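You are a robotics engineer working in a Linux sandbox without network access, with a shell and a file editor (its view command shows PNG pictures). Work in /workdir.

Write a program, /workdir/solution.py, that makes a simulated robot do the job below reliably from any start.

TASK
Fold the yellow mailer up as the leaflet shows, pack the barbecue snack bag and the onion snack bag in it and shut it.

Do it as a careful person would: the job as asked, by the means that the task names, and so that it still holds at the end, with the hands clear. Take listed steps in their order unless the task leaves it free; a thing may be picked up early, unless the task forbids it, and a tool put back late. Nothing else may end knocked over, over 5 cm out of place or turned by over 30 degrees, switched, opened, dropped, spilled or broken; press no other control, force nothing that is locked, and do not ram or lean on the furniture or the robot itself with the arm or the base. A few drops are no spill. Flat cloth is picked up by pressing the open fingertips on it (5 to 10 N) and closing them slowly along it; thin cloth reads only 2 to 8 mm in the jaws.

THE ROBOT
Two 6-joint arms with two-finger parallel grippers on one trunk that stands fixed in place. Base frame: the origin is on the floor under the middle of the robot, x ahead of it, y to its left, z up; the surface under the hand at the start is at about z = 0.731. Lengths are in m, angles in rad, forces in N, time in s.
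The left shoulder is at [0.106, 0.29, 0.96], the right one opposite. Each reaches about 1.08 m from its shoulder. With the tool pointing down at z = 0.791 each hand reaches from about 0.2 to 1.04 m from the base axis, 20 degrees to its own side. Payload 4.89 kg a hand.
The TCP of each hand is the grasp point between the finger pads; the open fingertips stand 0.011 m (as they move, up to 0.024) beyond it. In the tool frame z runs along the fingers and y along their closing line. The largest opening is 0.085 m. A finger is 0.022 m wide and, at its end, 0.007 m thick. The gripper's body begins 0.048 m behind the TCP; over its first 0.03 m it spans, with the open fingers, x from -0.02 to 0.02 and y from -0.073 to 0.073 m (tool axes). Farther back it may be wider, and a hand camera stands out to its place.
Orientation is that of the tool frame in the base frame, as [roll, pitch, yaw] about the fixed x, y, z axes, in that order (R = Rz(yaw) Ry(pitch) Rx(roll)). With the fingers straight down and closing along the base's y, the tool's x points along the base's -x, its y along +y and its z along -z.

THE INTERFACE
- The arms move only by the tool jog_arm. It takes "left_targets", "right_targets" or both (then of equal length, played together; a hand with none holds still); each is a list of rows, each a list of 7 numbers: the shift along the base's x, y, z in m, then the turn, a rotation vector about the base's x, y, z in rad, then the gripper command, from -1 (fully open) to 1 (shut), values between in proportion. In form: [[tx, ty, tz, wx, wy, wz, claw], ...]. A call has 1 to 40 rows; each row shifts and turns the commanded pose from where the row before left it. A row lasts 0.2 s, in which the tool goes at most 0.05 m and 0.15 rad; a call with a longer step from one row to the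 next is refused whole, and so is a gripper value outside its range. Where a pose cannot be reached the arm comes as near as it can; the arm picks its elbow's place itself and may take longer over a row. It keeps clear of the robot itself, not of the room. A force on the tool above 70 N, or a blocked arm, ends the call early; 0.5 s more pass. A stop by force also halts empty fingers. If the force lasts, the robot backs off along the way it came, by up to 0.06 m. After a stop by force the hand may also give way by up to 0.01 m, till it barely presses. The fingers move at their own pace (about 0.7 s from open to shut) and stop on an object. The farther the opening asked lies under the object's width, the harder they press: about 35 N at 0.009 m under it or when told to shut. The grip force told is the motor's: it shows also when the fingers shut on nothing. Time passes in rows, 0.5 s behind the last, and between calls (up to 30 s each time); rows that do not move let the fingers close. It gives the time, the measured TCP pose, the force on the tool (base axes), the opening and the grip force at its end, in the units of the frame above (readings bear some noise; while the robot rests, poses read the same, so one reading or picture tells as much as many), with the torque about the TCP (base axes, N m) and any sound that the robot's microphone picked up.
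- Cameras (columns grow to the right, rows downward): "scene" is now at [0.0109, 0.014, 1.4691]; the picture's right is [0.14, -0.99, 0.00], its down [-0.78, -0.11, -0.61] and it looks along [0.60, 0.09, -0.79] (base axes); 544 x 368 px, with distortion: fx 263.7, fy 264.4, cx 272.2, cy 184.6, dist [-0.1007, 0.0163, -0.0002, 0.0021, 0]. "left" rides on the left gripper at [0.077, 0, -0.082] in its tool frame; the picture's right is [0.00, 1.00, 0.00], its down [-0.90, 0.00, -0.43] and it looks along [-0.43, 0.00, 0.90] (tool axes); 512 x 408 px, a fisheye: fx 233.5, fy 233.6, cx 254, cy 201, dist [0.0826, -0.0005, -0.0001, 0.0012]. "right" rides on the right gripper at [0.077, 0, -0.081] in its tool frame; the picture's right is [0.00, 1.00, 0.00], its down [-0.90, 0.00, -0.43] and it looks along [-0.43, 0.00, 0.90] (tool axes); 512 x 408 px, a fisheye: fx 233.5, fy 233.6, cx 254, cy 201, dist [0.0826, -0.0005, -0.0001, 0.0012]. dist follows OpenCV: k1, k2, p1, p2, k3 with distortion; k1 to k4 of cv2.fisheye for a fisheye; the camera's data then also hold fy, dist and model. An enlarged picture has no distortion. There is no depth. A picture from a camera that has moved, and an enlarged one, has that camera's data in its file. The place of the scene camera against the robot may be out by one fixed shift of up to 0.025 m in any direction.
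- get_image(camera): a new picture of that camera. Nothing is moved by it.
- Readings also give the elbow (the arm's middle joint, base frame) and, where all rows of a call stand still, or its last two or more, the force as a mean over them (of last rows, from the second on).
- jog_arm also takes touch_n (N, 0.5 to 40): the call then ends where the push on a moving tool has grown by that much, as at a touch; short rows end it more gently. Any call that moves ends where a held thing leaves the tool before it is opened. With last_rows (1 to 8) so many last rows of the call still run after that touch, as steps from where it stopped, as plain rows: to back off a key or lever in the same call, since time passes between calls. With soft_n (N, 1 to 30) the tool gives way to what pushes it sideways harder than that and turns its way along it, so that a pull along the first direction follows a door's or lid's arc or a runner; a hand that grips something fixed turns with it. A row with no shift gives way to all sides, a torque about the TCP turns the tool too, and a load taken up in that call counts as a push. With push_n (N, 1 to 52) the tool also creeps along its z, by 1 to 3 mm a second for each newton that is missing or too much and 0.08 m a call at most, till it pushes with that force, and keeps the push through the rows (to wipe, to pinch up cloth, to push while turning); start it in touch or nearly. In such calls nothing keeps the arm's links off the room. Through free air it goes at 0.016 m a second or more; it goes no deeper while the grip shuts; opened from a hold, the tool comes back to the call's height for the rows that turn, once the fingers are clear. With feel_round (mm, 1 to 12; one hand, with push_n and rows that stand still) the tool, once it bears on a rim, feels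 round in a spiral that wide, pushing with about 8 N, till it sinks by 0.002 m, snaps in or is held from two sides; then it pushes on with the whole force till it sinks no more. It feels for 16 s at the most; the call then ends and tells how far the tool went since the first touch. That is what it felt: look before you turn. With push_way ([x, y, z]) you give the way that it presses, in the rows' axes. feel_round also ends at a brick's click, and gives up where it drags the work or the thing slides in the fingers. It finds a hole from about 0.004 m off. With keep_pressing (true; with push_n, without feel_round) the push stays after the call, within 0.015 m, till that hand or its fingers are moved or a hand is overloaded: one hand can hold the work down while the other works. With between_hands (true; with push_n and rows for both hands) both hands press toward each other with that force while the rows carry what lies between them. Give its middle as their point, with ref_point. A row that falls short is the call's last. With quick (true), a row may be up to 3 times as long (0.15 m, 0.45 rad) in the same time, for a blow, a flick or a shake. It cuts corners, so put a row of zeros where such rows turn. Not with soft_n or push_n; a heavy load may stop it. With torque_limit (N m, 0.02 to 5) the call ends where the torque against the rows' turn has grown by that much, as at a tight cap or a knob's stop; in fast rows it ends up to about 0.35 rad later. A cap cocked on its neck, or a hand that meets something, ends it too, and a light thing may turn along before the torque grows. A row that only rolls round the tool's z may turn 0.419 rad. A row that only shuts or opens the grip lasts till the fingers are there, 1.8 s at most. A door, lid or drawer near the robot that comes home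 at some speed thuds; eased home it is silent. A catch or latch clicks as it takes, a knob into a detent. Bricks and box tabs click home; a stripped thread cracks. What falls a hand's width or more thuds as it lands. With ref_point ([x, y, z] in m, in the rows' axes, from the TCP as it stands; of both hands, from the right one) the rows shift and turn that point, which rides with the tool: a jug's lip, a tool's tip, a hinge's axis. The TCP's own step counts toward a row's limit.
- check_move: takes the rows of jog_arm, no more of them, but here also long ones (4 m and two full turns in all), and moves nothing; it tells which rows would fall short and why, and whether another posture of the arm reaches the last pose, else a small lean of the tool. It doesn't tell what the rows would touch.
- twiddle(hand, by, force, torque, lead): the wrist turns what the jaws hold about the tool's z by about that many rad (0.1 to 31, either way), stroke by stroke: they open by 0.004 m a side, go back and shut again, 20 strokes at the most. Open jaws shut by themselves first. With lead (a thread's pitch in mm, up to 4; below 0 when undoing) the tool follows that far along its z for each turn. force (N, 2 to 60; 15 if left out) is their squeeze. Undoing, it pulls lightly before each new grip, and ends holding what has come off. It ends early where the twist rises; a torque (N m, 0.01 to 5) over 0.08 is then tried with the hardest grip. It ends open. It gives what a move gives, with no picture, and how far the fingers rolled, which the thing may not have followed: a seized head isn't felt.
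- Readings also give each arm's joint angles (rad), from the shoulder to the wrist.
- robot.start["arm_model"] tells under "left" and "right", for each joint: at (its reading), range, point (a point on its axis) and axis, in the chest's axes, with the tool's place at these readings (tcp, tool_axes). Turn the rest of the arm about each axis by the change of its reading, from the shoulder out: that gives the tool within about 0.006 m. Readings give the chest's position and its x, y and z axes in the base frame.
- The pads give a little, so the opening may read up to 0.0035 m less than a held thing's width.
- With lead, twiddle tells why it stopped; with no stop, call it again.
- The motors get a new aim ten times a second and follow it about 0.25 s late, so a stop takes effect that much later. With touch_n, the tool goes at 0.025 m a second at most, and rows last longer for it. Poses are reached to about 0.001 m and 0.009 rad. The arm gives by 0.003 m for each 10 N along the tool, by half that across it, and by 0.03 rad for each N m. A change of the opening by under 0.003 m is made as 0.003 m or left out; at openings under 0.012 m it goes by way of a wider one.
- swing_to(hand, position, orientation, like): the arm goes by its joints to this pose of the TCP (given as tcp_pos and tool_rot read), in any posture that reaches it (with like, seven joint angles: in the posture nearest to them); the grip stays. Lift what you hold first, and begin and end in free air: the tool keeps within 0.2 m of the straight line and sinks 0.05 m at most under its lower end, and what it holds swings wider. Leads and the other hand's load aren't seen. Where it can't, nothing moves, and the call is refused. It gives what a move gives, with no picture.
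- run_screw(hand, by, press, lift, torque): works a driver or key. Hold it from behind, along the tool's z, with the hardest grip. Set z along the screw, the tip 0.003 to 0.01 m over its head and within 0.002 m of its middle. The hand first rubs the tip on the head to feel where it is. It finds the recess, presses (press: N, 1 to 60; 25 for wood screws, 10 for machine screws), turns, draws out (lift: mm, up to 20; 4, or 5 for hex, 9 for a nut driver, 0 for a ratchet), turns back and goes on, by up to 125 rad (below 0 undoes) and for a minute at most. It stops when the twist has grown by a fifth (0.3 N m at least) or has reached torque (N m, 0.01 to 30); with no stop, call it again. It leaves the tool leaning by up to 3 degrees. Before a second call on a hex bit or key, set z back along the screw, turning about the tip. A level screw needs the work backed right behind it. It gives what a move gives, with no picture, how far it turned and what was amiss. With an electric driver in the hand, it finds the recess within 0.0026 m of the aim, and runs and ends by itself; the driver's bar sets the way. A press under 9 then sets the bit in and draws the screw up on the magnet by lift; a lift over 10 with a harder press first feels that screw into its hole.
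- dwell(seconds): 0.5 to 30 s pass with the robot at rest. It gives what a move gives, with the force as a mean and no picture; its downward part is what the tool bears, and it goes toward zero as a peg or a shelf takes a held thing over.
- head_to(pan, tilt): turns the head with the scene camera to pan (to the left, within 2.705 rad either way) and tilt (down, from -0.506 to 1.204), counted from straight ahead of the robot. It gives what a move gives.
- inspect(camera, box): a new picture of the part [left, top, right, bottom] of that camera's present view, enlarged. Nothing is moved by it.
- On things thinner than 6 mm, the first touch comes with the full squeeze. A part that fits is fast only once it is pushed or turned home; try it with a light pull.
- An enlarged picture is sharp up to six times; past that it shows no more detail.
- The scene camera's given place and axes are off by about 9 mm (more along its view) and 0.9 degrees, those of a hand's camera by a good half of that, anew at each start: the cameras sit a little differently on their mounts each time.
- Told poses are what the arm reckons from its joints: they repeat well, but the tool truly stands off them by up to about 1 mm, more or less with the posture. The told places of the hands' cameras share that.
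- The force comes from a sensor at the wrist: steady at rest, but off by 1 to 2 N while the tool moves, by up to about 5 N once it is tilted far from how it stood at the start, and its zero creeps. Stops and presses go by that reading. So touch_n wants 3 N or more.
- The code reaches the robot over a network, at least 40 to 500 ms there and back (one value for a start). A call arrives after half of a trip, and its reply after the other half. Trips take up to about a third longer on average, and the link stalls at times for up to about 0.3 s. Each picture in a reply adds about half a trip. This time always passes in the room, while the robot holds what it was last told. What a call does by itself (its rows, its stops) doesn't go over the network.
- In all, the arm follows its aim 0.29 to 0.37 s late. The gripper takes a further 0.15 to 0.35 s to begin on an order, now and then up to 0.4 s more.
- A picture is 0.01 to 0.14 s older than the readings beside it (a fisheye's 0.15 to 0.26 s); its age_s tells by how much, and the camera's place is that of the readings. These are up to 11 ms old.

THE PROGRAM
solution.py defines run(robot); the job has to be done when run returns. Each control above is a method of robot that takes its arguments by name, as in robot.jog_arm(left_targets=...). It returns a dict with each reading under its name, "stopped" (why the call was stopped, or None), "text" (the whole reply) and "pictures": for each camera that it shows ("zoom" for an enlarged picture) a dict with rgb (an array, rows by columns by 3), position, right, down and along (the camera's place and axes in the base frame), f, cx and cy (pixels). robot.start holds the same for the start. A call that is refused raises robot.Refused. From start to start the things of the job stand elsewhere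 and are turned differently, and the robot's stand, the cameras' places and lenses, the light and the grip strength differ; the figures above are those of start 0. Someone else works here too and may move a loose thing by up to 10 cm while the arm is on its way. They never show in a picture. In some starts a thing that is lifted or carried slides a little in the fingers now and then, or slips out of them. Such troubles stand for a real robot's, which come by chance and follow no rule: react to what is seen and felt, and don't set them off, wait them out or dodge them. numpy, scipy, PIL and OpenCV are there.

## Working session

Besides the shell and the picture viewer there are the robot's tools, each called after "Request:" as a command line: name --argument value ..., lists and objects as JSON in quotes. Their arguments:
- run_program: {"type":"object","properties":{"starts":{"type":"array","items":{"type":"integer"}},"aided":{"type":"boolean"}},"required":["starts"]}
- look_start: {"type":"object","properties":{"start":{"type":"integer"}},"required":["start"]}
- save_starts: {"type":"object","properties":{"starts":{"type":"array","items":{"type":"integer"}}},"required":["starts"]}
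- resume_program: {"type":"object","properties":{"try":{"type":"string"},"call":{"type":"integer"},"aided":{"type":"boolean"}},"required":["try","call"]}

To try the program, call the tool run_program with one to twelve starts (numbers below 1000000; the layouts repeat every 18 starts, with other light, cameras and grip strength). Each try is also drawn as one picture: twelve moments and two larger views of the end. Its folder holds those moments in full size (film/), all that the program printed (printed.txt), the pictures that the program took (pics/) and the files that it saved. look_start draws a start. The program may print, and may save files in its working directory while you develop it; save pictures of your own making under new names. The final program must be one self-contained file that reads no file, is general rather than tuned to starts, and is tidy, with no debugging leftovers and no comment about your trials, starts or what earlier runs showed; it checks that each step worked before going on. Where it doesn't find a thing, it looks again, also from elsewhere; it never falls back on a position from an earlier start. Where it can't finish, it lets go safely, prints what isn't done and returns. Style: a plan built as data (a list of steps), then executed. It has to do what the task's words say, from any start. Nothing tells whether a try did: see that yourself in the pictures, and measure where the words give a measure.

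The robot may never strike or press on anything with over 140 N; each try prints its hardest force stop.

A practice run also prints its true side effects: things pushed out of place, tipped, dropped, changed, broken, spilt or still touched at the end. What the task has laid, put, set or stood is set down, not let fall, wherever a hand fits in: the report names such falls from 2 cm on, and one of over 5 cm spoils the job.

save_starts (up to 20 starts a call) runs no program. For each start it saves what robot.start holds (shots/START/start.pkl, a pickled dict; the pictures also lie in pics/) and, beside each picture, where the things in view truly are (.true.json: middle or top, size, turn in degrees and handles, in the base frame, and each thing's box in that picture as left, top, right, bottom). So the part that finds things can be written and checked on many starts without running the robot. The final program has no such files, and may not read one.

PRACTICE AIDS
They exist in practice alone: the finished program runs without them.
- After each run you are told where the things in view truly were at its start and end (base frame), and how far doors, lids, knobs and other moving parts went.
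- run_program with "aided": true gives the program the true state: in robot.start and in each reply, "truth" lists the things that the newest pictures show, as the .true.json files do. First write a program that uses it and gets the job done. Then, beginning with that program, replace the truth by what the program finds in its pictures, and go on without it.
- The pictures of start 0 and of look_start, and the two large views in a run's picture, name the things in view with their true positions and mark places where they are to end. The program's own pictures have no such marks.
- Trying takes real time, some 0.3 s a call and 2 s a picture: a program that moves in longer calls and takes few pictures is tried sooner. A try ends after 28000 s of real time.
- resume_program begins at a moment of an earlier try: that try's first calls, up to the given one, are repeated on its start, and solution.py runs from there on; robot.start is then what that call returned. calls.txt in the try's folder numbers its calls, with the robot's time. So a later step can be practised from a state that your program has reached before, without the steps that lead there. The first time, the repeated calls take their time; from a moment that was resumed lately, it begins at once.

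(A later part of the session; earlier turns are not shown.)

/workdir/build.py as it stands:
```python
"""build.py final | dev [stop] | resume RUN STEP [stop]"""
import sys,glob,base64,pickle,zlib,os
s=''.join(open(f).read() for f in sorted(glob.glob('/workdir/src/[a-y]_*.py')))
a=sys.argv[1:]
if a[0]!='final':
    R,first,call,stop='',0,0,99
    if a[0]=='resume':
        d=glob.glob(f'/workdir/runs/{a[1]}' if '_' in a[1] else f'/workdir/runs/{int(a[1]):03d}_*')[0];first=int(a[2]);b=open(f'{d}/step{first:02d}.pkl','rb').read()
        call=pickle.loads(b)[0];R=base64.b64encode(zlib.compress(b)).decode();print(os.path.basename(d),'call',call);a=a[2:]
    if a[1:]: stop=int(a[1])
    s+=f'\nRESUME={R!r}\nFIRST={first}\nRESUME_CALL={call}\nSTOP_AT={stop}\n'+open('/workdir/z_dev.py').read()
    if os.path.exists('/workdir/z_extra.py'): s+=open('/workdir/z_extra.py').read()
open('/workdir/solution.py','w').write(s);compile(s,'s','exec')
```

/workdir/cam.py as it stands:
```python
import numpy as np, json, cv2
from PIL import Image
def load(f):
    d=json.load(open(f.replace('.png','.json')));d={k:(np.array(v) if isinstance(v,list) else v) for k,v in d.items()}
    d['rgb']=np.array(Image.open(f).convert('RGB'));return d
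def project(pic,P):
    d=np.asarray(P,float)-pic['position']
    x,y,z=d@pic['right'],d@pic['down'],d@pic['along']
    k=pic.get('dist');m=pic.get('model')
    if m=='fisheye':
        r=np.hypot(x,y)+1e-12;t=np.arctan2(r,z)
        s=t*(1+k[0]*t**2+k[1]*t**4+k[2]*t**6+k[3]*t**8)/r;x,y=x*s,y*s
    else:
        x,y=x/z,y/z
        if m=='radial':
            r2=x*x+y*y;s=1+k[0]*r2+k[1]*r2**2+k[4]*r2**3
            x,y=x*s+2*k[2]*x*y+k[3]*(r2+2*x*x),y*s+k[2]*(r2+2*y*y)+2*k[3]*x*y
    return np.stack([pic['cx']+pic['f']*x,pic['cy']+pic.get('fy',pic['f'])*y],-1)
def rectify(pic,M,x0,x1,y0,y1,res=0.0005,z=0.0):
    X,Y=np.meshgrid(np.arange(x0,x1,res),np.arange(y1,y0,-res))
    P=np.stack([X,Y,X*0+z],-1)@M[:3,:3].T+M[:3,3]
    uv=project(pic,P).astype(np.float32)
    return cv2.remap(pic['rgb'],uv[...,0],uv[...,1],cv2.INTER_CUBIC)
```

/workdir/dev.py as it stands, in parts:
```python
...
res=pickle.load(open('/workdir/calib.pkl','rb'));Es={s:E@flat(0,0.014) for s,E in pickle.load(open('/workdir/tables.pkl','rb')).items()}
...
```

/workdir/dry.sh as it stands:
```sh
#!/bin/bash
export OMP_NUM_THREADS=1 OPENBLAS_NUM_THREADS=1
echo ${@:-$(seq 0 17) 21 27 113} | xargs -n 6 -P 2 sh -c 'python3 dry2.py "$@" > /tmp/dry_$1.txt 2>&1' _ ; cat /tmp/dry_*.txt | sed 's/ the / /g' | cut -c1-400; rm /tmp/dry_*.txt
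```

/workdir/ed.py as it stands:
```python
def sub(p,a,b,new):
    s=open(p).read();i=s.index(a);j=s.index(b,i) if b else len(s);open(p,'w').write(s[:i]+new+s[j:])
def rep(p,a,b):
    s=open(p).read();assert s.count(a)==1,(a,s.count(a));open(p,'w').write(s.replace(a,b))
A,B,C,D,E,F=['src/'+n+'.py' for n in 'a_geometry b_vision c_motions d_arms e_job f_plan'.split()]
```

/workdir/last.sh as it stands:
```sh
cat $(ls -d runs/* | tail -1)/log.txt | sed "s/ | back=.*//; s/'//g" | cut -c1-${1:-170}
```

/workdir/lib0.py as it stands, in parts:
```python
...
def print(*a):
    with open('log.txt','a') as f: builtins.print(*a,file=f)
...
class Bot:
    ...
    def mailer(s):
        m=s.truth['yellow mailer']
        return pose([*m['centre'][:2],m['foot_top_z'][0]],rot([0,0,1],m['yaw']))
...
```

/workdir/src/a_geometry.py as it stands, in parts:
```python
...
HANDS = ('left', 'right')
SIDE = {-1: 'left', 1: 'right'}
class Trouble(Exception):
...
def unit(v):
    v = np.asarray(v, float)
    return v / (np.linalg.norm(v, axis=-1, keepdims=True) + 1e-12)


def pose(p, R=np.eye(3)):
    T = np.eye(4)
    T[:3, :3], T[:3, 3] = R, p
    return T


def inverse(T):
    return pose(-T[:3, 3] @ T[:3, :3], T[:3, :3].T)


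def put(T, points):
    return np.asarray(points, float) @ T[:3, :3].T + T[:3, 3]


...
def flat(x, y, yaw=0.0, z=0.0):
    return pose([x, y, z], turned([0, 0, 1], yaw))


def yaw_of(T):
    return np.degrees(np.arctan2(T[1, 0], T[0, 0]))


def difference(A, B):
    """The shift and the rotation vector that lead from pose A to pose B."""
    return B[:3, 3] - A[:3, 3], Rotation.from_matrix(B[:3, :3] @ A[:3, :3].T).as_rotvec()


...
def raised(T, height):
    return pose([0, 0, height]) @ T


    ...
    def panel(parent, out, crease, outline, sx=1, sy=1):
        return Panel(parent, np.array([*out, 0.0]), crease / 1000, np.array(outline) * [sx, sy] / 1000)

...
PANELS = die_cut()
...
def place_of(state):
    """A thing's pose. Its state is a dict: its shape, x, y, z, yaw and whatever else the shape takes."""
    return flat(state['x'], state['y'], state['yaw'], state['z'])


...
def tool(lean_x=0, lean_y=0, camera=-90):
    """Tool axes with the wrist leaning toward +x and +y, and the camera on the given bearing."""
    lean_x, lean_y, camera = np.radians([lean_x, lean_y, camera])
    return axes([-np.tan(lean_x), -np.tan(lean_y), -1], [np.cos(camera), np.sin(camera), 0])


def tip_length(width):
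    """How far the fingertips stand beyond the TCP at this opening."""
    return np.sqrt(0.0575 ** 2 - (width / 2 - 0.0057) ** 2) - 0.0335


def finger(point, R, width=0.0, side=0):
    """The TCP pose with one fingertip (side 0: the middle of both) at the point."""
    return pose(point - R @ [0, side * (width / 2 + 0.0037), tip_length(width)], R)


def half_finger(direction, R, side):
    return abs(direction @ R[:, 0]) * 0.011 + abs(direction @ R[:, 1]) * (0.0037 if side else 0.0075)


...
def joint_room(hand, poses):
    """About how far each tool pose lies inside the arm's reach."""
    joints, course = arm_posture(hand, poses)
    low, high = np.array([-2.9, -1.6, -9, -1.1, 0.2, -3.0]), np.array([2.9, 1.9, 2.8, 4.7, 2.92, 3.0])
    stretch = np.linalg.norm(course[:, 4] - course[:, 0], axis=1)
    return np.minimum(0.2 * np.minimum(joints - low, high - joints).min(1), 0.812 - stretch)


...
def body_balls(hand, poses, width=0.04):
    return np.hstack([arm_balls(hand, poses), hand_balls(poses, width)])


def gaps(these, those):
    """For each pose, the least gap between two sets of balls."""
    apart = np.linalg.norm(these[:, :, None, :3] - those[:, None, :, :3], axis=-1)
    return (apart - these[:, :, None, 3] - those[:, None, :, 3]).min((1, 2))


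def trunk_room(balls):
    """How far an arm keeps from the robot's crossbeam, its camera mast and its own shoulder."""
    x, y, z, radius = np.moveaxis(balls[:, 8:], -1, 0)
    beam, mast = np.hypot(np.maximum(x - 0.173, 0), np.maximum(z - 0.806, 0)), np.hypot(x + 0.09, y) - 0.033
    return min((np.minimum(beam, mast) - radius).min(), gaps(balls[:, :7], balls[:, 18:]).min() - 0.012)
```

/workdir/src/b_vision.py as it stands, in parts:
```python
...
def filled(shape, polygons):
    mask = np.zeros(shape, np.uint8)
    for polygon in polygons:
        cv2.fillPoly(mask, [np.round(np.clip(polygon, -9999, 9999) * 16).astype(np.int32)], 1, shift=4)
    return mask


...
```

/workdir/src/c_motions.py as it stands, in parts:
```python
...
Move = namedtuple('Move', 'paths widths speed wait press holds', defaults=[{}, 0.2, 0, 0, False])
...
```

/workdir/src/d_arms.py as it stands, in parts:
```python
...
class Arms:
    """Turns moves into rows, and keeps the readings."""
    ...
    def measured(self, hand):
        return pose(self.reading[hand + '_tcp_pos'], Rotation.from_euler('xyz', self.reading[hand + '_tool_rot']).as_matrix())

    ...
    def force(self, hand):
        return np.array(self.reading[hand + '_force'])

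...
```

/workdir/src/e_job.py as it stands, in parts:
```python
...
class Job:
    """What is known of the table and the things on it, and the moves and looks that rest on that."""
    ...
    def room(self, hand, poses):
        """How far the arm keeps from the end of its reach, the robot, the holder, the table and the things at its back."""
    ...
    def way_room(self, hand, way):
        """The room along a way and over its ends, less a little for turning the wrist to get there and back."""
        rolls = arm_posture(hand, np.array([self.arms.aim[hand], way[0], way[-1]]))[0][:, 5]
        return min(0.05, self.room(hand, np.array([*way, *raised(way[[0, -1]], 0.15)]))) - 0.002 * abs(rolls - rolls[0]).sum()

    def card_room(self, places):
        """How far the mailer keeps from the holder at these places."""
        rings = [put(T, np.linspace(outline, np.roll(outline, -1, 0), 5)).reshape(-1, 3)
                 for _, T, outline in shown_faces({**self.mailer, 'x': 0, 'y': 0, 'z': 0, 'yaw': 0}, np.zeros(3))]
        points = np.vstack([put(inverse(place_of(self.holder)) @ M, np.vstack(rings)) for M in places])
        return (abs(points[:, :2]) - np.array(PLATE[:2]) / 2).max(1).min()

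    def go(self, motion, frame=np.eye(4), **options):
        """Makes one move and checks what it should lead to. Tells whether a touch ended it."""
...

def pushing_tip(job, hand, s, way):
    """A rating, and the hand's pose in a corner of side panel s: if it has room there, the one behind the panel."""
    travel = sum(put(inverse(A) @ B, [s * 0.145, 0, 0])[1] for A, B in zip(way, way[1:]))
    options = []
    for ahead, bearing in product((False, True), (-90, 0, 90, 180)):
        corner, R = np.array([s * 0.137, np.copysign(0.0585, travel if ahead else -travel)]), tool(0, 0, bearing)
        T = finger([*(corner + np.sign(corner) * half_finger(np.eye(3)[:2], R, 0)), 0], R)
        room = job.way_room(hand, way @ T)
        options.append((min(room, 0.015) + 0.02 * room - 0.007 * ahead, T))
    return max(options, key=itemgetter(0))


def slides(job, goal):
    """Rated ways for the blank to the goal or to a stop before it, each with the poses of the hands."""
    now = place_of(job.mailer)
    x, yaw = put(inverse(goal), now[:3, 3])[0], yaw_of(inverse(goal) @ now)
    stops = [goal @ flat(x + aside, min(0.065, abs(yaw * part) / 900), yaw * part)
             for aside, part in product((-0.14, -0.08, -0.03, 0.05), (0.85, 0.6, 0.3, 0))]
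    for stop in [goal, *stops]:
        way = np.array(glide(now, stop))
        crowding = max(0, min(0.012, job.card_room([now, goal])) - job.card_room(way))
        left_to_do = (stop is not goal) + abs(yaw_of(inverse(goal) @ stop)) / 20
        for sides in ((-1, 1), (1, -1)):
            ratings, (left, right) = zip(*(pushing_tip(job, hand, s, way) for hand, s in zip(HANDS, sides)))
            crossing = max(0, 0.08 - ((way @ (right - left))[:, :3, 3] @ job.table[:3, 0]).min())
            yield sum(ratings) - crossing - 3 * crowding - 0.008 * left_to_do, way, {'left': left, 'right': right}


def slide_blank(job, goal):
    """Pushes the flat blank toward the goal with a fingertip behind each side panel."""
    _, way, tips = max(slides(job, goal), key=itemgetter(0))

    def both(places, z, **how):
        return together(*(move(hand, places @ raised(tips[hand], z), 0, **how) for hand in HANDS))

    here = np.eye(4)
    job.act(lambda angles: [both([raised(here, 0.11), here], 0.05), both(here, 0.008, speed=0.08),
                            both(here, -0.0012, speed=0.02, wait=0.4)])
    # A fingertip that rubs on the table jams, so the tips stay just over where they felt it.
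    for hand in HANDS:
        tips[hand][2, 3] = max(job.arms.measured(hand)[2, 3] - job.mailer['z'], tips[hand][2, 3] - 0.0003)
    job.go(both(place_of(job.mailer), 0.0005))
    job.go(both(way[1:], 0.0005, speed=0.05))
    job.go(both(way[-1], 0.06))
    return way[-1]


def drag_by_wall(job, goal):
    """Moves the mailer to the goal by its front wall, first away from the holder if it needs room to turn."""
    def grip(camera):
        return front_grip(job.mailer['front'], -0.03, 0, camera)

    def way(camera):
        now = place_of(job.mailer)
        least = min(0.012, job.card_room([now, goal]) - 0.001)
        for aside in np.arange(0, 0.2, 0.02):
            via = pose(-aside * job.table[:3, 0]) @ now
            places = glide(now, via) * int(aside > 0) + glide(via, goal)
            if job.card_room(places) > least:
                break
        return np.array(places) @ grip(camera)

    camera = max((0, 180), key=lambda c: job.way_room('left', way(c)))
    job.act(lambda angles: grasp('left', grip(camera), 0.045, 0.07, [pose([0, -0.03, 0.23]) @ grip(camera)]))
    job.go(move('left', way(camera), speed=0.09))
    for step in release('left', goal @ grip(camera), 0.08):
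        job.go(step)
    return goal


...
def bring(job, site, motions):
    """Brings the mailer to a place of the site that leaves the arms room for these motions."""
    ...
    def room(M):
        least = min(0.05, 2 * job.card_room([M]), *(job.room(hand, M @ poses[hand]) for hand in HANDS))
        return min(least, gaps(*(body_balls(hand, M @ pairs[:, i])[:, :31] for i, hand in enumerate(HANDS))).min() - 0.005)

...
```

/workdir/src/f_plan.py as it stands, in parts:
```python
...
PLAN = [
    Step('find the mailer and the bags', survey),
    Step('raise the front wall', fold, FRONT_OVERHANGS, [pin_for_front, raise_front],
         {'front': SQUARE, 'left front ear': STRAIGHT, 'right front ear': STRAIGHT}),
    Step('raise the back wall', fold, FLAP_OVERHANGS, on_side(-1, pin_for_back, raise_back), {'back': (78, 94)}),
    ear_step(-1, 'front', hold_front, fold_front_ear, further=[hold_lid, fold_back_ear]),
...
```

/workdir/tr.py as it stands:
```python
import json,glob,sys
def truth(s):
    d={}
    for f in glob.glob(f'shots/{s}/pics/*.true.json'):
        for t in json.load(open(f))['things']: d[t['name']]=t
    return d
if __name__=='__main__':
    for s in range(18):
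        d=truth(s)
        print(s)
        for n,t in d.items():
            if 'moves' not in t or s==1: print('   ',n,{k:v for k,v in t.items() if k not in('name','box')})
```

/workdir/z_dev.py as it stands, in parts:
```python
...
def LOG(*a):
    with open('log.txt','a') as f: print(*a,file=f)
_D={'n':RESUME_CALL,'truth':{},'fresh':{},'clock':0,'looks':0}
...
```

```bash
cd /workdir && cat dry2.py; for d in runs/065* runs/072*; do echo -n "$(basename $d): "; sed -n '/step 1 /,/press/p' $d/log.txt | grep -A1 "slide_bl" | grep look | sed 's/.*moved \([0-9.]*\).*/\1/' | tr '\n' ' '; echo; done
```

```text
exec(open('dev.py').read())
import functools,traceback
from scipy.spatial import cKDTree
c=open('chk.py').read();reach=tip_length;exec(c[c.index('def grid'):c.index('def clear')])
@functools.lru_cache(None)
def cloud(w): return np.vstack(list(gripper(w).values()))[::4]
class Fake:
    Refused=KeyError
    def __init__(s,n):
        s.start=start(n);s.r={k:v for k,v in s.start.items() if k!='pictures'};s.t=0;s.n=n;s.low={}
        s.T={h:pose(s.r[h+'_tcp_pos'],Rotation.from_euler('xyz',s.r[h+'_tool_rot']).as_matrix()) for h in HANDS}
    def jog_arm(s,left_targets=None,right_targets=None,**k):
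        J=s.job;tr={};ws={};N=len(left_targets or right_targets);s.t+=N*.2+.8
        for h,rows in zip(HANDS,(left_targets,right_targets)):
            tr[h]=[];ws[h]=[]
            for q in rows or [None]*N:
                if q: s.T[h]=pose(s.T[h][:3,3]+q[:3],Rotation.from_rotvec(q[3:6]).as_matrix()@s.T[h][:3,:3]);s.r[h+'_width']=round((1-q[6])*.0425,3)
                tr[h].append(s.T[h]);ws[h].append(round(min(.085,s.r[h+'_width']),3))
            tr[h]=np.array(tr[h]);s.r[h+'_tcp_pos']=s.T[h][:3,3];s.r[h+'_tool_rot']=Rotation.from_matrix(s.T[h][:3,:3]).as_euler('xyz')
        def note(what,v,lim):
            if v<lim: key=(s.tag,what);s.low[key]=min(s.low.get(key,9),v)
        B={h:np.hstack([arm_balls(h,tr[h]),hand_balls(tr[h],max(ws[h]))]) for h in HANDS}
        D=np.linalg.norm(B['left'][:,:,None,:3]-B['right'][:,None,:,:3],axis=-1)-B['left'][:,:,None,3]-B['right'][:,None,:,3];note('arms%d/%d'%np.unravel_index(D.argmin(),D.shape)[1:],D.min(),0.025)
        for h,rows in zip(HANDS,(left_targets,right_targets)):
            if not rows: continue
            note(h[0]+' joint',joint_room(h,tr[h]).min(),0.012);note(h[0]+' trunk',trunk_room(B[h]),0.015)
            if min(trunk_room(B[h]),joint_room(h,tr[h]).min())>0.012: note(h[0]+' room',s.room(h,tr[h]),0.012) if 'take_from' not in s.tag and 'grip_g' not in s.tag else 0
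            fast=[i for i,q in enumerate(rows) if np.linalg.norm(q[:3])>0.025 and i%2==0]
            sh=mailer_shape(J.mailer)
            for i in fast:
                P=put(tr[h][i],cloud(ws[h][i]));A=B[h][i][12:27]
                if rows[i][2]<=0: note(h[0]+' floor',P[:,2].min()-J.mailer['z'],0.02)
                if s.free:
                  for n,(T,o,_) in sh.items():
                    q=put(inverse(T),P);q=q[abs(q[:,2])<0.02]
                    if len(q): note(h[0]+'/'+n,polydist(q,o).min(),0.008)
                    note(h[0]+' arm/'+n,(polydist(put(inverse(T),A[:,:3]),o)-A[:,3]).min(),0.005)
        s.r.update(text='',stopped=None,right_gripper_force=10);return dict(s.r)
go0=Job.go
def go(job,m,frame=np.eye(4),**o):
    st=traceback.extract_stack();names=[f.name for f in st];R=job.arms.robot
    R.tag=R.step.replace('the ','').replace('fold ','')[:14]+':'+[n for n in names if n not in('go','carry')][-1]+(str(R.k) if 'act' in names else '');R.free='park' in names or 'first,' in st[-2].line or 'over_box(0.1' in st[-3:][0].line
    return go0(job,m._replace(press=0,holds=False),frame,**o)
Job.go=go
act0=Job.act
def act(job,m): job.arms.robot.k+=1;act0(job,m)
Job.act=act
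Job.look_for_holder=lambda *a,**k:[None,None]
def look(job,hands=(),guesses=({},)): job.mailer={**job.mailer,**guesses[0]};job.arms.clicks=2
Job.look=look;box_is_fuller=lambda job:job.go(move('right', over_box(0, 0.15, 0.07, -0.03), 0.07), place_of(job.mailer)) or True
def meas(job,g): job.mailer={**job.mailer,**{n:np.mean(v)-2 for n,v in g.items()}};job.arms.clicks+=1;return True
Job.measure=meas
name_pockets=lambda job,v:setattr(job,'pockets',{'barbecue':1,'onion':-1})
for f in('drag_by_wall','slide_blank'):
    def w(job,goal,f0=globals()[f]):
        r=f0(job,goal);G=inverse(job.table)@r;job.arms.robot.pl.append('%.2f,%.2f,%d'%(put(inverse(job.table),place_of(job.holder)[:3,3])[0]-G[0,3],G[1,3],round(yaw_of(G))));return r
    globals()[f]=w
for n in map(int,sys.argv[1:]) if sys.argv[1:] else range(18):
    N=n;n=N%18;R=Fake(n);J=R.job=Job(R);t=truth(n)['wooden bag holder'];R.pl=[];R.room=J.room
    J.table=Es[n];J.mailer=dict(res[n],shape=mailer_shape);J.holder=dict(res[n],shape=holder_shape,x=t['centre'][0],y=t['centre'][1],yaw=t['yaw'],filled=(-1,1))
    t0=time.time()
    if N<1000: d=np.subtract(truth(N)['yellow mailer']['centre'],truth(n)['yellow mailer']['centre'])
    else:
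        g=np.random.default_rng(N);mid=(place_of(J.mailer)+place_of(J.holder))[:3,3]/2
        d=np.array([g.uniform(.36,.57)+put(inverse(J.table),[0,0,0])[1],g.uniform(-.25,.17)-mid[1],0])
    R.pl.append('[e%.2f m%.2f,%.2f]'%(-put(inverse(pose(d)@J.table),[0,0,0])[1],J.mailer['x']+d[0],J.mailer['y']+d[1]))
    J.table=pose(d)@J.table;n=N
    for q in(J.mailer,J.holder): q['x']+=d[0];q['y']+=d[1];q['z']+=d[2]
    try:
        R.step='survey';R.k=0;J.park()
        for s, hand in ((1, 'right'), (-1, 'left')):
            for x, y, bearing in SURVEY_POSES: J.hover(hand, place_of({**J.mailer, 'yaw': -90})@handed(pose([x, y, 0.24], tool(0, 0, bearing)), s))
            J.park([hand])
        for st in PLAN[1:]: R.step=st.name;R.k=0;perform(J,st);R.pl.append('|')
    except Trouble as e: print('TROUBLE',R.tag,e)
    low={k:v for k,v in R.low.items() if v<0.008}
    print(n,'%ds'%R.t,R.pl[0],sum(',' in x for x in R.pl[1:]),'; '.join('%s %s %d'%(*k,v*1000) for k,v in low.items()),' '.join(R.pl[1:]) if low and min(low.values())<0 else '')
065_start113: 47.5 3.6 
065_start117: 3.0 
065_start28: 26.7 2.9 78.4 51.7 4.0 
065_start33: 26.8 2.7 
065_start34: 16.3 15.3 
065_start38: 4.3 
072_start36: 115.2 5.5 
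072_start42: 61.0 5.7 
072_start44: 39.5 3.4 
072_start49: 6.6 
072_start50: 3.7 
072_start53: 14.8 
072_start55: 21.5 
072_start58: 30.2 3.2 
```

```bash
cd /workdir && cat > t12.py <<'E'
import os;os.environ['OMP_NUM_THREADS']=os.environ['OPENBLAS_NUM_THREADS']='1'
exec(open('dev.py').read())
from scipy.ndimage import distance_transform_edt as edt,map_coordinates as mc
from multiprocessing import Pool
K=2000;O=np.array([0.4,0.3])
m=filled((1500,1600),[(p.outline+O)*K for p in PANELS.values()]);m=cv2.morphologyEx(m,cv2.MORPH_CLOSE,np.ones((15,15)))
S=((edt(1-m)-edt(m))/K).astype(np.float32);GY,GX=np.gradient(cv2.GaussianBlur(S,(0,0),2));C0=np.array(np.nonzero(m)).mean(1)[::-1]/K-O;RHO=0.14
def push(M,paths,mu=0.7):
    c=put(M,[*C0,0])[:2];a=np.radians(yaw_of(M));P=[np.vstack([np.linspace(p,q,int(2+np.max([np.linalg.norm(w[i+1]-w[i]) for w in paths])/0.0007),endpoint=False) for i,(p,q) in enumerate(zip(w,w[1:]))]) for w in paths];out=[]
    for i in range(1,len(P[0])):
        c0,a0=c.copy(),a;acc=np.zeros((2,2))
        for it in range(4):
            for k in (0,1):
                R=np.array([[np.cos(a),-np.sin(a)],[np.sin(a),np.cos(a)]]);r=P[k][i]-c;u,v=np.clip(((r@R+C0+O)*K).round().astype(int),0,1499)
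                pen=0.0095-S[v,u]
                if pen<=0: continue
                n=-R@unit([GX[v,u],GY[v,u]]);t=np.array([-n[1],n[0]])
                for j,d in enumerate((n,t)):
                    l=r[0]*d[1]-r[1]*d[0];w=1+l*l/RHO**2
                    need=pen if j==0 else (P[k][i]-P[k][i-1]-(c-c0))@d-(a-a0)*l
                    J=need/w
                    if j: J=np.clip(acc[k,1]+J,-mu*acc[k,0],mu*acc[k,0])-acc[k,1]
                    acc[k,j]+=J;c=c+J*d;a+=J*l/RHO**2
        if i%15==0 or i==len(P[0])-1: out.append(flat(*c,np.degrees(a),M[2,3])@flat(*-C0))
    return out
class Ar: pass
def shift_mailer(job,goal):
    _,way,tips=max(slides(job,goal),key=itemgetter(0));L=job.log
    out=push(way[0],[(way@tips[h])[:,:2,3] for h in HANDS]);r=out[-1];I=inverse(job.table)
    L['n']+=1
    for h in HANDS:
        L['tip']=min(L['tip'],(I@way@tips[h])[:,1,3].min());L['room']=min(L['room'],job.room(h,way@tips[h]))
    L['cross']=min(L['cross'],gaps(*(body_balls(h,way@tips[h],0) for h in HANDS)).min())
    L['holder']=min(L['holder'],job.card_room(out)-min(0,job.card_room(out[:1])));L['cg']=min(L['cg'],*[put(I@M,[*C0,0])[1] for M in out])
    L['back']=min(L['back'],*[0.47-put(I@M,np.c_[p.outline,0*p.outline[:,0]])[:,1].max() for M in out for p in PANELS.values()])
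    job.tr.append('%.2f,%.2f,%d(%d)'%((I@r)[0,3]-job.hx,(I@r)[1,3],yaw_of(I@r),yaw_of(I@way[-1])))
    job.mailer={**job.mailer,'x':r[0,3],'y':r[1,3],'yaw':yaw_of(r)}
def one(N):
    n=N%18;J=Job.__new__(Job);t=truth(n)['wooden bag holder'];J.arms=Ar()
    J.table=Es[n];J.mailer=dict(res[n],shape=mailer_shape);J.holder=dict(res[n],shape=holder_shape,x=t['centre'][0],y=t['centre'][1],yaw=t['yaw'],filled=(-1,1))
    if N<1000: d=np.subtract(truth(N)['yellow mailer']['centre'],truth(n)['yellow mailer']['centre'])
    else:
        g=np.random.default_rng(N);mid=(place_of(J.mailer)+place_of(J.holder))[:3,3]/2
        d=np.array([g.uniform(.36,.57)+put(inverse(J.table),[0,0,0])[1],g.uniform(-.25,.17)-mid[1],0])
    J.table=pose(d)@J.table
    for q in(J.mailer,J.holder): q['x']+=d[0];q['y']+=d[1];q['z']+=d[2]
    J.hx=put(inverse(J.table),place_of(J.holder)[:3,3])[0];r=inverse(J.table)@place_of(J.mailer)
    J.arms.aim={h:pose([0.55,-s*0.35+0.1,1.0],J.table[:3,:3]@tool(s*10)) for s,h in SIDE.items()}
    J.log=dict(n=0,tip=1,room=1,cross=1,holder=1,cg=1,back=1);J.tr=['%.2f,%.2f,%d'%(r[0,3]-J.hx,r[1,3],yaw_of(r))]
    try: bring(J,PLAN[1].site,PLAN[1].motions)
    except Trouble: J.log['n']=99
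    return N,J.log,J.tr
Ns=[int(x) for x in sys.argv[1:]] or [*range(18),21,27,113,117,*range(1000,1054)]
R=Pool(2).map(one,Ns);print(np.bincount([min(9,r[1]['n']) for r in R]))
lim=dict(tip=-0.0045,room=0,cross=0.005,holder=-0.004,cg=0.04,back=-0.005)
for N,L,tr in R:
    bad={k:round(1000*L[k]) for k in lim if L[k]<lim[k]}
    if bad or L['n']>4 or sys.argv[1:]: print(N,N%18,L['n'],bad,*tr[:7 if sys.argv[1:] else 1])
E
time python3 t12.py; python3 t12.py 0 6 8 10
```

```text
[ 0 50 15  6  2  3]
0 0 2 {'tip': -15} -0.29,0.15,60
2 2 1 {'back': -8} -0.36,0.17,-6
4 4 2 {'back': -20} -0.39,0.19,-1
5 5 2 {'tip': -6} -0.29,0.16,56
6 6 2 {'tip': -5} -0.39,0.17,-61
8 8 1 {'back': -12} -0.40,0.21,-39
10 10 5 {'tip': -7} -0.33,0.17,-123
11 11 1 {'back': -6} -0.42,0.18,-23
14 14 1 {'back': -19} -0.33,0.19,-19
16 16 1 {'tip': -14} -0.34,0.16,66
17 17 1 {'back': -5} -0.35,0.17,-6
113 5 3 {'tip': -6} -0.29,0.16,56
1000 10 5 {'tip': -7} -0.33,0.17,-123
1001 11 1 {'back': -7} -0.42,0.18,-23
1004 14 1 {'back': -19} -0.33,0.19,-19
1006 16 2 {'tip': -14} -0.34,0.16,66
1008 0 2 {'tip': -15} -0.29,0.15,60
1010 2 1 {'back': -8} -0.36,0.17,-6
1012 4 1 {'back': -20} -0.39,0.19,-1
1013 5 2 {'tip': -6} -0.29,0.16,56
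1014 6 3 {'tip': -5} -0.39,0.17,-61
1016 8 1 {'back': -11} -0.40,0.21,-39
1018 10 5 {'tip': -7} -0.33,0.17,-123
1019 11 1 {'back': -8} -0.42,0.18,-23
1022 14 1 {'back': -19} -0.33,0.19,-19
1024 16 1 {'tip': -14} -0.34,0.16,66
1026 0 2 {'tip': -12} -0.29,0.15,60
1028 2 1 {'back': -8} -0.36,0.17,-6
1030 4 1 {'back': -21} -0.39,0.19,-1
1031 5 3 {'tip': -6} -0.29,0.16,56
1032 6 2 {'tip': -5} -0.39,0.17,-61
1034 8 1 {'back': -14} -0.40,0.21,-39
1036 10 4 {'room': -17} -0.33,0.17,-123
1040 14 1 {'back': -19} -0.33,0.19,-19
1042 16 1 {'tip': -14} -0.34,0.16,66
1046 2 1 {'back': -7} -0.36,0.17,-6
1048 4 1 {'back': -19} -0.39,0.19,-1
1050 6 4 {'tip': -5} -0.39,0.17,-61
1052 8 1 {'back': -12} -0.40,0.21,-39
[0 1 2 0 0 1]
0 0 2 {'tip': -15} -0.29,0.15,60 -0.36,0.15,26(0) -0.32,0.10,0(0)
6 6 2 {'tip': -5} -0.39,0.17,-61 -0.33,0.16,-30(0) -0.35,0.10,0(0)
8 8 1 {'back': -12} -0.40,0.21,-39 -0.41,0.10,-2(0)
10 10 5 {'tip': -7} -0.33,0.17,-123 -0.36,0.16,-105(-104) -0.39,0.16,-90(-89) -0.52,0.16,-56(-54) -0.45,0.14,-17(0) -0.47,0.10,0(0)
real	0m28.697s
user	0m55.894s
sys	0m0.162s
```

```bash
cd /workdir && sed -i 's/back=-0.005)/back=-0.022)/' t12.py && python3 - <<'E'
exec(open('ed.py').read())
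sub(E,"def pushing_tip(","def slides(",'''def pushing_tip(job, hand, s, way):
    """A rating, and the hand's pose in a corner of side panel s: best the one behind the panel, and over the table."""
    travel = sum(put(inverse(A) @ B, [s * 0.145, 0, 0])[1] for A, B in zip(way, way[1:]))
    options = []
    for ahead, bearing in product((False, True), (-90, 0, 90, 180)):
        corner, R = np.array([s * 0.137, np.copysign(0.0585, travel if ahead else -travel)]), tool(0, 0, bearing)
        T = finger([*(corner + np.sign(corner) * half_finger(np.eye(3)[:2], R, 0)), 0], R)
        room, off_table = job.way_room(hand, way @ T), (inverse(job.table) @ way @ T)[:, 1, 3].min() < 0
        options.append((min(room, 0.015) + 0.02 * room - ahead * (0.002 + 0.07 * abs(travel)) - 0.1 * off_table, T))
    return max(options, key=itemgetter(0))


''')
rep(E,"min(0.065, abs(yaw * part) / 900)","min(0.075, abs(yaw * part) / 600)")
E
python3 t12.py; python3 t12.py 0 5 6 10 16
```

```text
[ 0 57 10  3  0  1  2  0  0  3]
10 10 99 {} -0.33,0.17,-123
1000 10 6 {'room': -5} -0.33,0.17,-123
1013 5 6 {} -0.29,0.16,56
1018 10 5 {} -0.33,0.17,-123
1036 10 99 {'room': -25} -0.33,0.17,-123
1044 0 99 {} -0.29,0.15,60
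[0 3 1 0 0 0 0 0 0 1]
0 0 2 {} -0.29,0.15,60 -0.32,0.10,2(0) -0.32,0.10,0(0)
5 5 1 {} -0.29,0.16,56 -0.42,0.09,2(0)
6 6 1 {} -0.39,0.17,-61 -0.38,0.10,0(0)
10 10 99 {} -0.33,0.17,-123 -0.36,0.17,-105(-104) -0.39,0.17,-91(-90) -0.50,0.06,-18(0) -0.50,0.06,-17(0) -0.50,0.06,-17(0) -0.50,0.06,-17(0)
16 16 1 {} -0.34,0.16,66 -0.53,0.09,3(0)
```

```bash
cd /workdir && for p in "0.002 + 0.07,0.01" "0.005 + 0.07,0.008" "0.007 + 0.03,0.008" "0.003 + 0.12,0.012"; do a=${p%,*}; b=${p#*,}; sed -i "s/ahead \* (.* \* abs(travel)) - .* \* off_table/ahead * ($a * abs(travel)) - $b * off_table/" src/e_job.py; echo "== $p"; python3 t12.py; done
```

```text
== 0.002 + 0.07,0.01
[ 0 54 12  5  2  2  0  0  0  1]
5 5 2 {'tip': -6} -0.29,0.16,56
10 10 5 {'room': -23} -0.33,0.17,-123
16 16 1 {'tip': -14} -0.34,0.16,66
113 5 2 {'tip': -6} -0.29,0.16,56
1000 10 4 {'room': -5} -0.33,0.17,-123
1006 16 2 {'tip': -14} -0.34,0.16,66
1008 0 2 {'tip': -15} -0.29,0.15,60
1013 5 2 {'tip': -6} -0.29,0.16,56
1018 10 5 {} -0.33,0.17,-123
1024 16 1 {'tip': -14} -0.34,0.16,66
1031 5 3 {'tip': -6} -0.29,0.16,56
1036 10 4 {'room': -25} -0.33,0.17,-123
1042 16 1 {'tip': -14} -0.34,0.16,66
1044 0 99 {} -0.29,0.15,60
== 0.005 + 0.07,0.008
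[ 0 49 14  7  3  0  2  0  0  1]
0 0 3 {'tip': -11} -0.29,0.15,60
6 6 2 {'tip': -5} -0.39,0.17,-61
10 10 6 {'room': -23} -0.33,0.17,-123
16 16 1 {'tip': -14} -0.34,0.16,66
1000 10 4 {'room': -5} -0.33,0.17,-123
1006 16 2 {'tip': -14} -0.34,0.16,66
1008 0 2 {'tip': -15} -0.29,0.15,60
1018 10 6 {'room': -25} -0.33,0.17,-123
1024 16 1 {'tip': -14} -0.34,0.16,66
1026 0 2 {'tip': -11} -0.29,0.15,60
1031 5 3 {'tip': -6} -0.29,0.16,56
1032 6 2 {'tip': -5} -0.39,0.17,-61
1036 10 4 {'room': -25} -0.33,0.17,-123
1042 16 1 {'tip': -14} -0.34,0.16,66
1044 0 99 {} -0.29,0.15,60
1050 6 2 {'room': -3} -0.39,0.17,-61
== 0.007 + 0.03,0.008
[ 0 50 15  5  3  2  0  0  0  1]
5 5 2 {'tip': -6} -0.29,0.16,56
6 6 2 {'tip': -5} -0.39,0.17,-61
10 10 5 {'room': -23} -0.33,0.17,-123
16 16 1 {'tip': -14} -0.34,0.16,66
113 5 2 {'tip': -6} -0.29,0.16,56
1000 10 4 {'room': -5} -0.33,0.17,-123
1006 16 2 {'tip': -14} -0.34,0.16,66
1008 0 2 {'tip': -15} -0.29,0.15,60
1013 5 2 {'tip': -6} -0.29,0.16,56
1014 6 3 {'tip': -5} -0.39,0.17,-61
1018 10 5 {'room': -25} -0.33,0.17,-123
1024 16 1 {'tip': -14} -0.34,0.16,66
1026 0 2 {'tip': -11} -0.29,0.15,60
1031 5 3 {'tip': -6} -0.29,0.16,56
1032 6 2 {'tip': -5} -0.39,0.17,-61
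1036 10 4 {'room': -25} -0.33,0.17,-123
1042 16 1 {'tip': -14} -0.34,0.16,66
1044 0 99 {} -0.29,0.15,60
1050 6 4 {'tip': -5} -0.39,0.17,-61
== 0.003 + 0.12,0.012
[ 0 45 14  9  4  1  2  0  0  1]
0 0 3 {'tip': -11} -0.29,0.15,60
10 10 6 {'room': -23} -0.33,0.17,-123
15 15 1 {'room': -5} -0.43,0.18,-43
1000 10 4 {'room': -5} -0.33,0.17,-123
1006 16 2 {'tip': -14} -0.34,0.16,66
1008 0 3 {'tip': -11} -0.29,0.15,60
1011 3 2 {'room': -8} -0.31,0.19,-49
1018 10 6 {'room': -25} -0.33,0.17,-123
1026 0 2 {'tip': -11} -0.29,0.15,60
1032 6 5 {} -0.39,0.17,-61
1036 10 4 {'room': -25} -0.33,0.17,-123
1041 15 1 {'room': -5} -0.43,0.18,-43
1044 0 99 {} -0.29,0.15,60
1047 3 2 {'room': -8} -0.31,0.19,-49
1050 6 2 {'room': -3} -0.39,0.17,-61
```

```bash
cd /workdir && sed -i "s/ahead \* (.* \* abs(travel)) - .* \* off_table/ahead * (0.002 + 0.07 * abs(travel)) - 0.015 * off_table/" src/e_job.py; python3 - <<'E'
s=open('t12.py').read()
s=s.replace("    L['cross']=","""        if job.room(h,way@tips[h])<0: job.tr.append('[%s j%d t%d r%d]'%(h[0],1000*joint_room(h,way@tips[h]).min(),1000*trunk_room(body_balls(h,way@tips[h])),1000*job.room(h,way@tips[h])))
    L['cross']=""")
open('t12.py','w').write(s)
E
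python3 t12.py 10 1000 1018 1036 1044 1013
```

```text
[0 0 0 0 0 1 2 0 0 3]
10 10 99 {} -0.33,0.17,-123 -0.36,0.17,-105(-104) -0.39,0.17,-91(-90) -0.50,0.06,-18(0) -0.50,0.06,-17(0) -0.50,0.06,-17(0) -0.50,0.06,-17(0)
1000 10 6 {'room': -5} -0.33,0.17,-123 -0.36,0.17,-105(-104) [r j-5 t178 r-5] -0.39,0.17,-91(-90) -0.44,0.06,-18(0) -0.45,0.07,-10(0) -0.45,0.08,-5(0)
1018 10 5 {} -0.33,0.17,-123 -0.36,0.17,-105(-104) -0.39,0.17,-91(-90) -0.54,0.07,-11(0) -0.54,0.08,-5(0) -0.53,0.09,0(0)
1036 10 99 {'room': -25} -0.33,0.17,-123 -0.36,0.17,-105(-104) [r j-25 t153 r-25] -0.39,0.17,-91(-90) -0.41,0.06,-18(0) -0.41,0.06,-17(0) -0.41,0.06,-17(0)
1044 0 99 {} -0.29,0.15,60 -0.31,0.08,6(0) -0.31,0.08,5(0) -0.31,0.09,5(0) -0.31,0.09,5(0) -0.31,0.09,5(0) -0.31,0.09,5(0)
1013 5 6 {} -0.29,0.16,56 -0.35,0.05,17(0) -0.35,0.05,17(0) -0.35,0.05,17(0) -0.35,0.06,17(0) -0.38,0.09,1(0) -0.38,0.09,0(0)
```

```bash
cd /workdir && sed -i "s/ahead \* (.* \* abs(travel)) - .* \* off_table/0.007 * ahead - 0.003 * off_table/; s|min(0.075, abs(yaw \* part) / 600)|min(0.065, abs(yaw * part) / 900)|" src/e_job.py; python3 t12.py | grep -v "{'tip': -[0-9]*}"; python3 t12.py 10 28 46 64 82 100 118 1036
```

```text
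[ 0 50 15  6  2  3]
1036 10 4 {'room': -17} -0.33,0.17,-123
[0 0 0 0 1 7]
10 10 5 {'tip': -7} -0.33,0.17,-123 -0.36,0.16,-105(-104) -0.39,0.16,-90(-89) -0.52,0.16,-56(-54) -0.45,0.14,-17(0) -0.47,0.10,0(0)
28 10 5 {'tip': -7} -0.33,0.17,-123 -0.36,0.16,-105(-104) -0.39,0.16,-90(-89) -0.52,0.16,-56(-54) -0.47,0.15,-24(0) -0.50,0.10,0(0)
46 10 5 {'tip': -7} -0.33,0.17,-123 -0.36,0.16,-105(-104) -0.39,0.16,-90(-89) -0.52,0.16,-56(-54) -0.47,0.15,-24(0) -0.50,0.10,0(0)
64 10 5 {'tip': -7} -0.33,0.17,-123 -0.36,0.16,-105(-104) -0.39,0.16,-90(-89) -0.52,0.16,-56(-54) -0.47,0.15,-24(0) -0.50,0.10,0(0)
82 10 5 {'tip': -7} -0.33,0.17,-123 -0.36,0.16,-105(-104) -0.39,0.16,-90(-89) -0.52,0.16,-56(-54) -0.45,0.14,-17(0) -0.47,0.10,0(0)
100 10 5 {'tip': -7} -0.33,0.17,-123 -0.36,0.16,-105(-104) -0.39,0.16,-90(-89) -0.52,0.16,-56(-54) -0.47,0.15,-24(0) -0.50,0.10,0(0)
118 10 5 {'tip': -7} -0.33,0.17,-123 -0.36,0.16,-105(-104) -0.39,0.16,-90(-89) -0.52,0.16,-56(-54) -0.47,0.15,-24(0) -0.50,0.10,0(0)
1036 10 4 {'room': -17} -0.33,0.17,-123 -0.36,0.16,-106(-104) [r j-17 t152 r-17] -0.39,0.16,-91(-90) -0.52,0.16,-56(-54) -0.38,0.09,-1(0)
```

```bash
cd /workdir && python3 - <<'E'
exec(open('ed.py').read())
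sub(E,"def pushing_tip(","def slides(",'''def pushing_tip(job, hand, s, way):
    """A rating, and the hand's pose in a corner of side panel s: if it has room there, the one behind the panel."""
    travel = sum(put(inverse(A) @ B, [s * 0.145, 0, 0])[1] for A, B in zip(way, way[1:]))
    options = []
    for ahead, bearing in product((False, True), (-90, 0, 90, 180)):
        corner, R = np.array([s * 0.137, np.copysign(0.0585, travel if ahead else -travel)]), tool(0, 0, bearing)
        T = finger([*(corner + np.sign(corner) * half_finger(np.eye(3)[:2], R, 0)), 0], R)
        room = job.way_room(hand, way @ T)
        options.append((min(room, 0.015) + 0.02 * room - 0.007 * ahead, T))
    return max(options, key=itemgetter(0))


''')
sub(E,"    # A fingertip that rubs on the table jams","def drag_by_wall(",'''    for hand in HANDS:
        felt = job.arms.force(hand)[2] > free[hand] + 1
        tips[hand][2, 3] = job.arms.measured(hand)[2, 3] - job.mailer['z'] if felt else tips[hand][2, 3]
    # The tips stay just over the table, and go a little higher if they catch on its edge.
    way[0] = place_of(job.mailer)
    for height in (0.0006, 0.0012, 0.0018):
        job.go(both(way[0], height, speed=0.05))
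        if not job.go(both(way, height, speed=0.018), touch_n=7):
            break
        off = sum(np.linalg.norm((way @ tips[hand] - job.arms.aim[hand])[:, :3, 3], axis=1) for hand in HANDS)
        way = way[max(0, off.argmin() - 1):]
    job.go(Move({hand: [raised(job.arms.aim[hand], 0.06)] for hand in HANDS}))
    return way[-1]


''')
rep(E,"    here = np.eye(4)\n","    here, free = np.eye(4), {hand: job.arms.force(hand)[2] for hand in HANDS}\n")
E
cat > z_extra.py <<'E'
_c1=Arms.call
def _c2(self,control,**k):
    r=_c1(self,control,**k)
    if control=='jog_arm' and 'slide_blank' in [q.name for q in _tb.extract_stack()]:
        j=_D['job'];M=inverse(j.table);P=[1000*put(M@self.measured(h),[0,0,tip_length(0)]) for h in HANDS]
        if P[0][2]<5: LOG('  tips',_D['n'],*[x for h,p in zip(HANDS,P) for x in (p[1:].round(1),r[h+'_force'])])
    return r
Arms.call=_c2
E
python3 build.py resume 072_start36 1 2
```

```text
072_start36 call 25
```

Request:
resume_program --try "072_start36" --call 25 --aided true

```text
start 36: the program ran to its end; ended at 150 s after 46 calls; force stops 0; side effects: none; picture: runs/073_start36/film.png
truly, at the start (base frame, m): yellow mailer middle [0.519, 0.26, 0.739], turned -25.0 degrees; barbecue snack bag middle [0.618, -0.052, 0.805], turned 11.0 degrees; yellow mailer inside top [0.521, 0.264, 0.74], turned -25.0 degrees; onion snack bag middle [0.605, 0.013, 0.805], turned 11.0 degrees; yellow mailer left back ear middle [0.459, 0.388, 0.739], turned to 0.0 degrees (shut 90.0, open 0.0); yellow mailer left lid wing middle [0.502, 0.471, 0.739], turned to 0.0 degrees (shut 90.0, open 0.0); wooden bag holder middle [0.611, -0.02, 0.762], turned 11.0 degrees; yellow mailer back wall middle [0.558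, 0.344, 0.739], turned to -0.0 degrees (shut 90.0, open 0.0); yellow mailer lid middle [0.597, 0.426, 0.739], turned to 0.0 degrees (shut 90.0, open 0.0); yellow mailer left outer wall middle [0.409, 0.312, 0.739], turned to -0.0 degrees (shut 90.0, open 0.0); yellow mailer left wall top middle [0.374, 0.328, 0.739], turned to -0.0 degrees (shut 90.0, open 0.0); yellow mailer left inner wall middle [0.34, 0.344, 0.739], turned to -0.0 degrees (shut 90.0, open 0.0); bag spout middle [0.735, -0.199, 0.771], turned -86.0 degrees; yellow mailer tuck flap middle [0.634, 0.505, 0.739], turned to -0.0 degrees (shut 90.0, open 0.0); yellow mailer right front ear middle [0.58, 0.133, 0.739], turned to -0.0 degrees (shut 90.0, open 0.0); yellow mailer left front ear middle [0.383, 0.224, 0.739], turned to -0.0 degrees (shut 90.0, open 0.0)
truly, at the end (base frame, m): yellow mailer middle [0.467, 0.298, 0.74], turned -84.0 degrees; barbecue snack bag middle [0.618, -0.052, 0.805], turned 11.0 degrees; yellow mailer inside top [0.471, 0.298, 0.741], turned -84.0 degrees; onion snack bag middle [0.605, 0.013, 0.805], turned 11.0 degrees; yellow mailer left inner wall middle [0.447, 0.495, 0.74], turned to 0.0 degrees (shut 90.0, open 0.0); wooden bag holder middle [0.611, -0.02, 0.762], turned 11.0 degrees; yellow mailer left wall top middle [0.451, 0.457, 0.74], turned to 0.2 degrees (shut 90.0, open 0.0); yellow mailer left front ear middle [0.394, 0.399, 0.774], turned to -13.0 degrees (shut 90.0, open 0.0); yellow mailer left outer wall middle [0.455, 0.419, 0.739], turned to -0.0 degrees (shut 90.0, open 0.0); yellow mailer right inner wall middle [0.486, 0.101, 0.74], turned to 0.0 degrees (shut 90.0, open 0.0); yellow mailer left back ear middle [0.546, 0.414, 0.74], turned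 to 0.0 degrees (shut 90.0, open 0.0); bag spout middle [0.735, -0.199, 0.771], turned -86.0 degrees; yellow mailer right wall top middle [0.483, 0.138, 0.74], turned to 0.0 degrees (shut 90.0, open 0.0); yellow mailer right front ear middle [0.415, 0.184, 0.774], turned to -13.0 degrees (shut 90.0, open 0.0); yellow mailer front wall middle [0.41, 0.292, 0.775], turned to 88.6 degrees (shut 90.0, open 0.0); yellow mailer left lid wing middle [0.639, 0.42, 0.74], turned to 0.0 degrees (shut 90.0, open 0.0)
truly, parts that move: yellow mailer left back ear turns from 90 (shut) to 0 (open) degrees: 0 at the start, 0 to 0 on the way, 0 at the end; yellow mailer left lid wing turns from 90 (shut) to 0 (open) degrees: 0 at the start, 0 to 0 on the way, 0 at the end; yellow mailer back wall turns from 90 (shut) to 0 (open) degrees: -0 at the start, -0 to 0.7 on the way, 0 at the end; yellow mailer lid turns from 90 (shut) to 0 (open) degrees: 0 at the start, 0 to 0 on the way, -0 at the end; yellow mailer left outer wall turns from 90 (shut) to 0 (open) degrees: -0 at the start, -0 to -0 on the way, -0 at the end; yellow mailer left wall top turns from 90 (shut) to 0 (open) degrees: -0 at the start, -0 to 0.2 on the way, 0.2 at the end; yellow mailer left inner wall turns from 90 (shut) to 0 (open) degrees: -0 at the start, -0 to -0 on the way, 0 at the end; yellow mailer tuck flap turns from 90 (shut) to 0 (open) degrees: -0 at the start, -0 to -0 on the way, -0 at the end
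```

```bash
cd /workdir && ./last.sh 150 | grep -v jump | head -20
```

```text
## step 1 raise the front wall call 25 t=0
  look 27 t=50 mailer  129/129 moved 0.2 err 1.2 1.1 0.6 yaw 0.1 
  tips 29 [-12.3   0.2] [-1.1, 0.2, 5.5] [245.    0.8] [-1.0, -0.4, 3.8]
  tips 30 [-12.3   0.3] [-0.1, -0.3, 0.4] [244.9   1.7] [-0.3, 0.1, 0.2]
  tips 31 [-5.9  1. ] [-0.2, -1.1, 2.5] [123.1   2.8] [1.4, -1.0, 2.4]
  tips 32 [9.2 1.9] [1.4, 0.4, 2.9] [74.5  2.4] [-1.5, -1.1, 3.4]
  tips 33 [3.3 1.5] [1.3, 1.5, 4.4] [92.8  2.5] [-2.9, 0.9, 4.7]
  tips 34 [7.5 1.5] [1.1, 1.4, 4.0] [80.   2.2] [-1.3, -0.2, 3.7]
  tips 35 [2.4 0.6] [0.4, 0.1, -0.1] [93.6  2.5] [-1.6, 0.4, 3.1]
  tips 36 [29.   0.9] [-0.3, -0.9, 0.1] [29.9  1.3] [0.3, 0.1, 0.0]
  look 39 t=83 mailer  336/336 moved 72.3 err 1.1 0.9 -0.4 yaw 0.1 
  look 41 t=86 mailer  269/270 moved 0.5 err 0.9 0.7 -0.4 yaw 0.1 
  tips 43 [26.5  0.2] [-0.7, -0.8, 9.8] [239.3   0.7] [-1.3, -1.5, 7.1]
  tips 44 [26.5  0.2] [-0.1, -0.4, 4.3] [239.3   0.7] [-0.7, -0.7, 2.8]
  tips 45 [26.1  0.1] [-0.1, -0.4, 3.2] [225.4   0.8] [-0.9, -1.1, 2.6]
  tips 46 [26.3  0.1] [0.0, 0.2, 0.3] [238.7   0.9] [-0.4, -0.8, 1.0]
  tips 47 [26.4  0.5] [0.1, -0.3, 0.5] [164.8   1. ] [0.5, 0.0, -0.2]
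  look 50 t=105 mailer  302/302 moved 5.0 err 1.3 0.1 0.6 yaw -0.3 
  look 52 t=109 mailer  252/254 moved 0.3 err 1.3 -0.2 0.6 yaw -0.4 
  press left 20.4 -> 20.4 of 18.4 dz 0.0
```

```bash
cd /workdir && cat > z_extra.py <<'E'
_c1=Arms.call
def _c2(self,control,**k):
    r=_c1(self,control,**k)
    if control=='jog_arm' and _D['n']<50:
        j=_D['job'];M=inverse(j.table);P=[1000*put(M@self.measured(h),[0,0,tip_length(0)]) for h in HANDS]
        LOG('  t',_D['n'],*[x for h,p in zip(HANDS,P) for x in (p[2].round(1),(1000*difference(self.aim[h],self.measured(h))[0]).round(1).tolist(),r[h+'_force'] if p[2]<5 else '')],[l[:(230 if _D['n']<33 else 32)] for l in r['text'].split('\n') if 'stopped' in l] or '')
    return r
Arms.call=_c2
E
python3 build.py resume 072_start36 1 2
```

```text
072_start36 call 25
```

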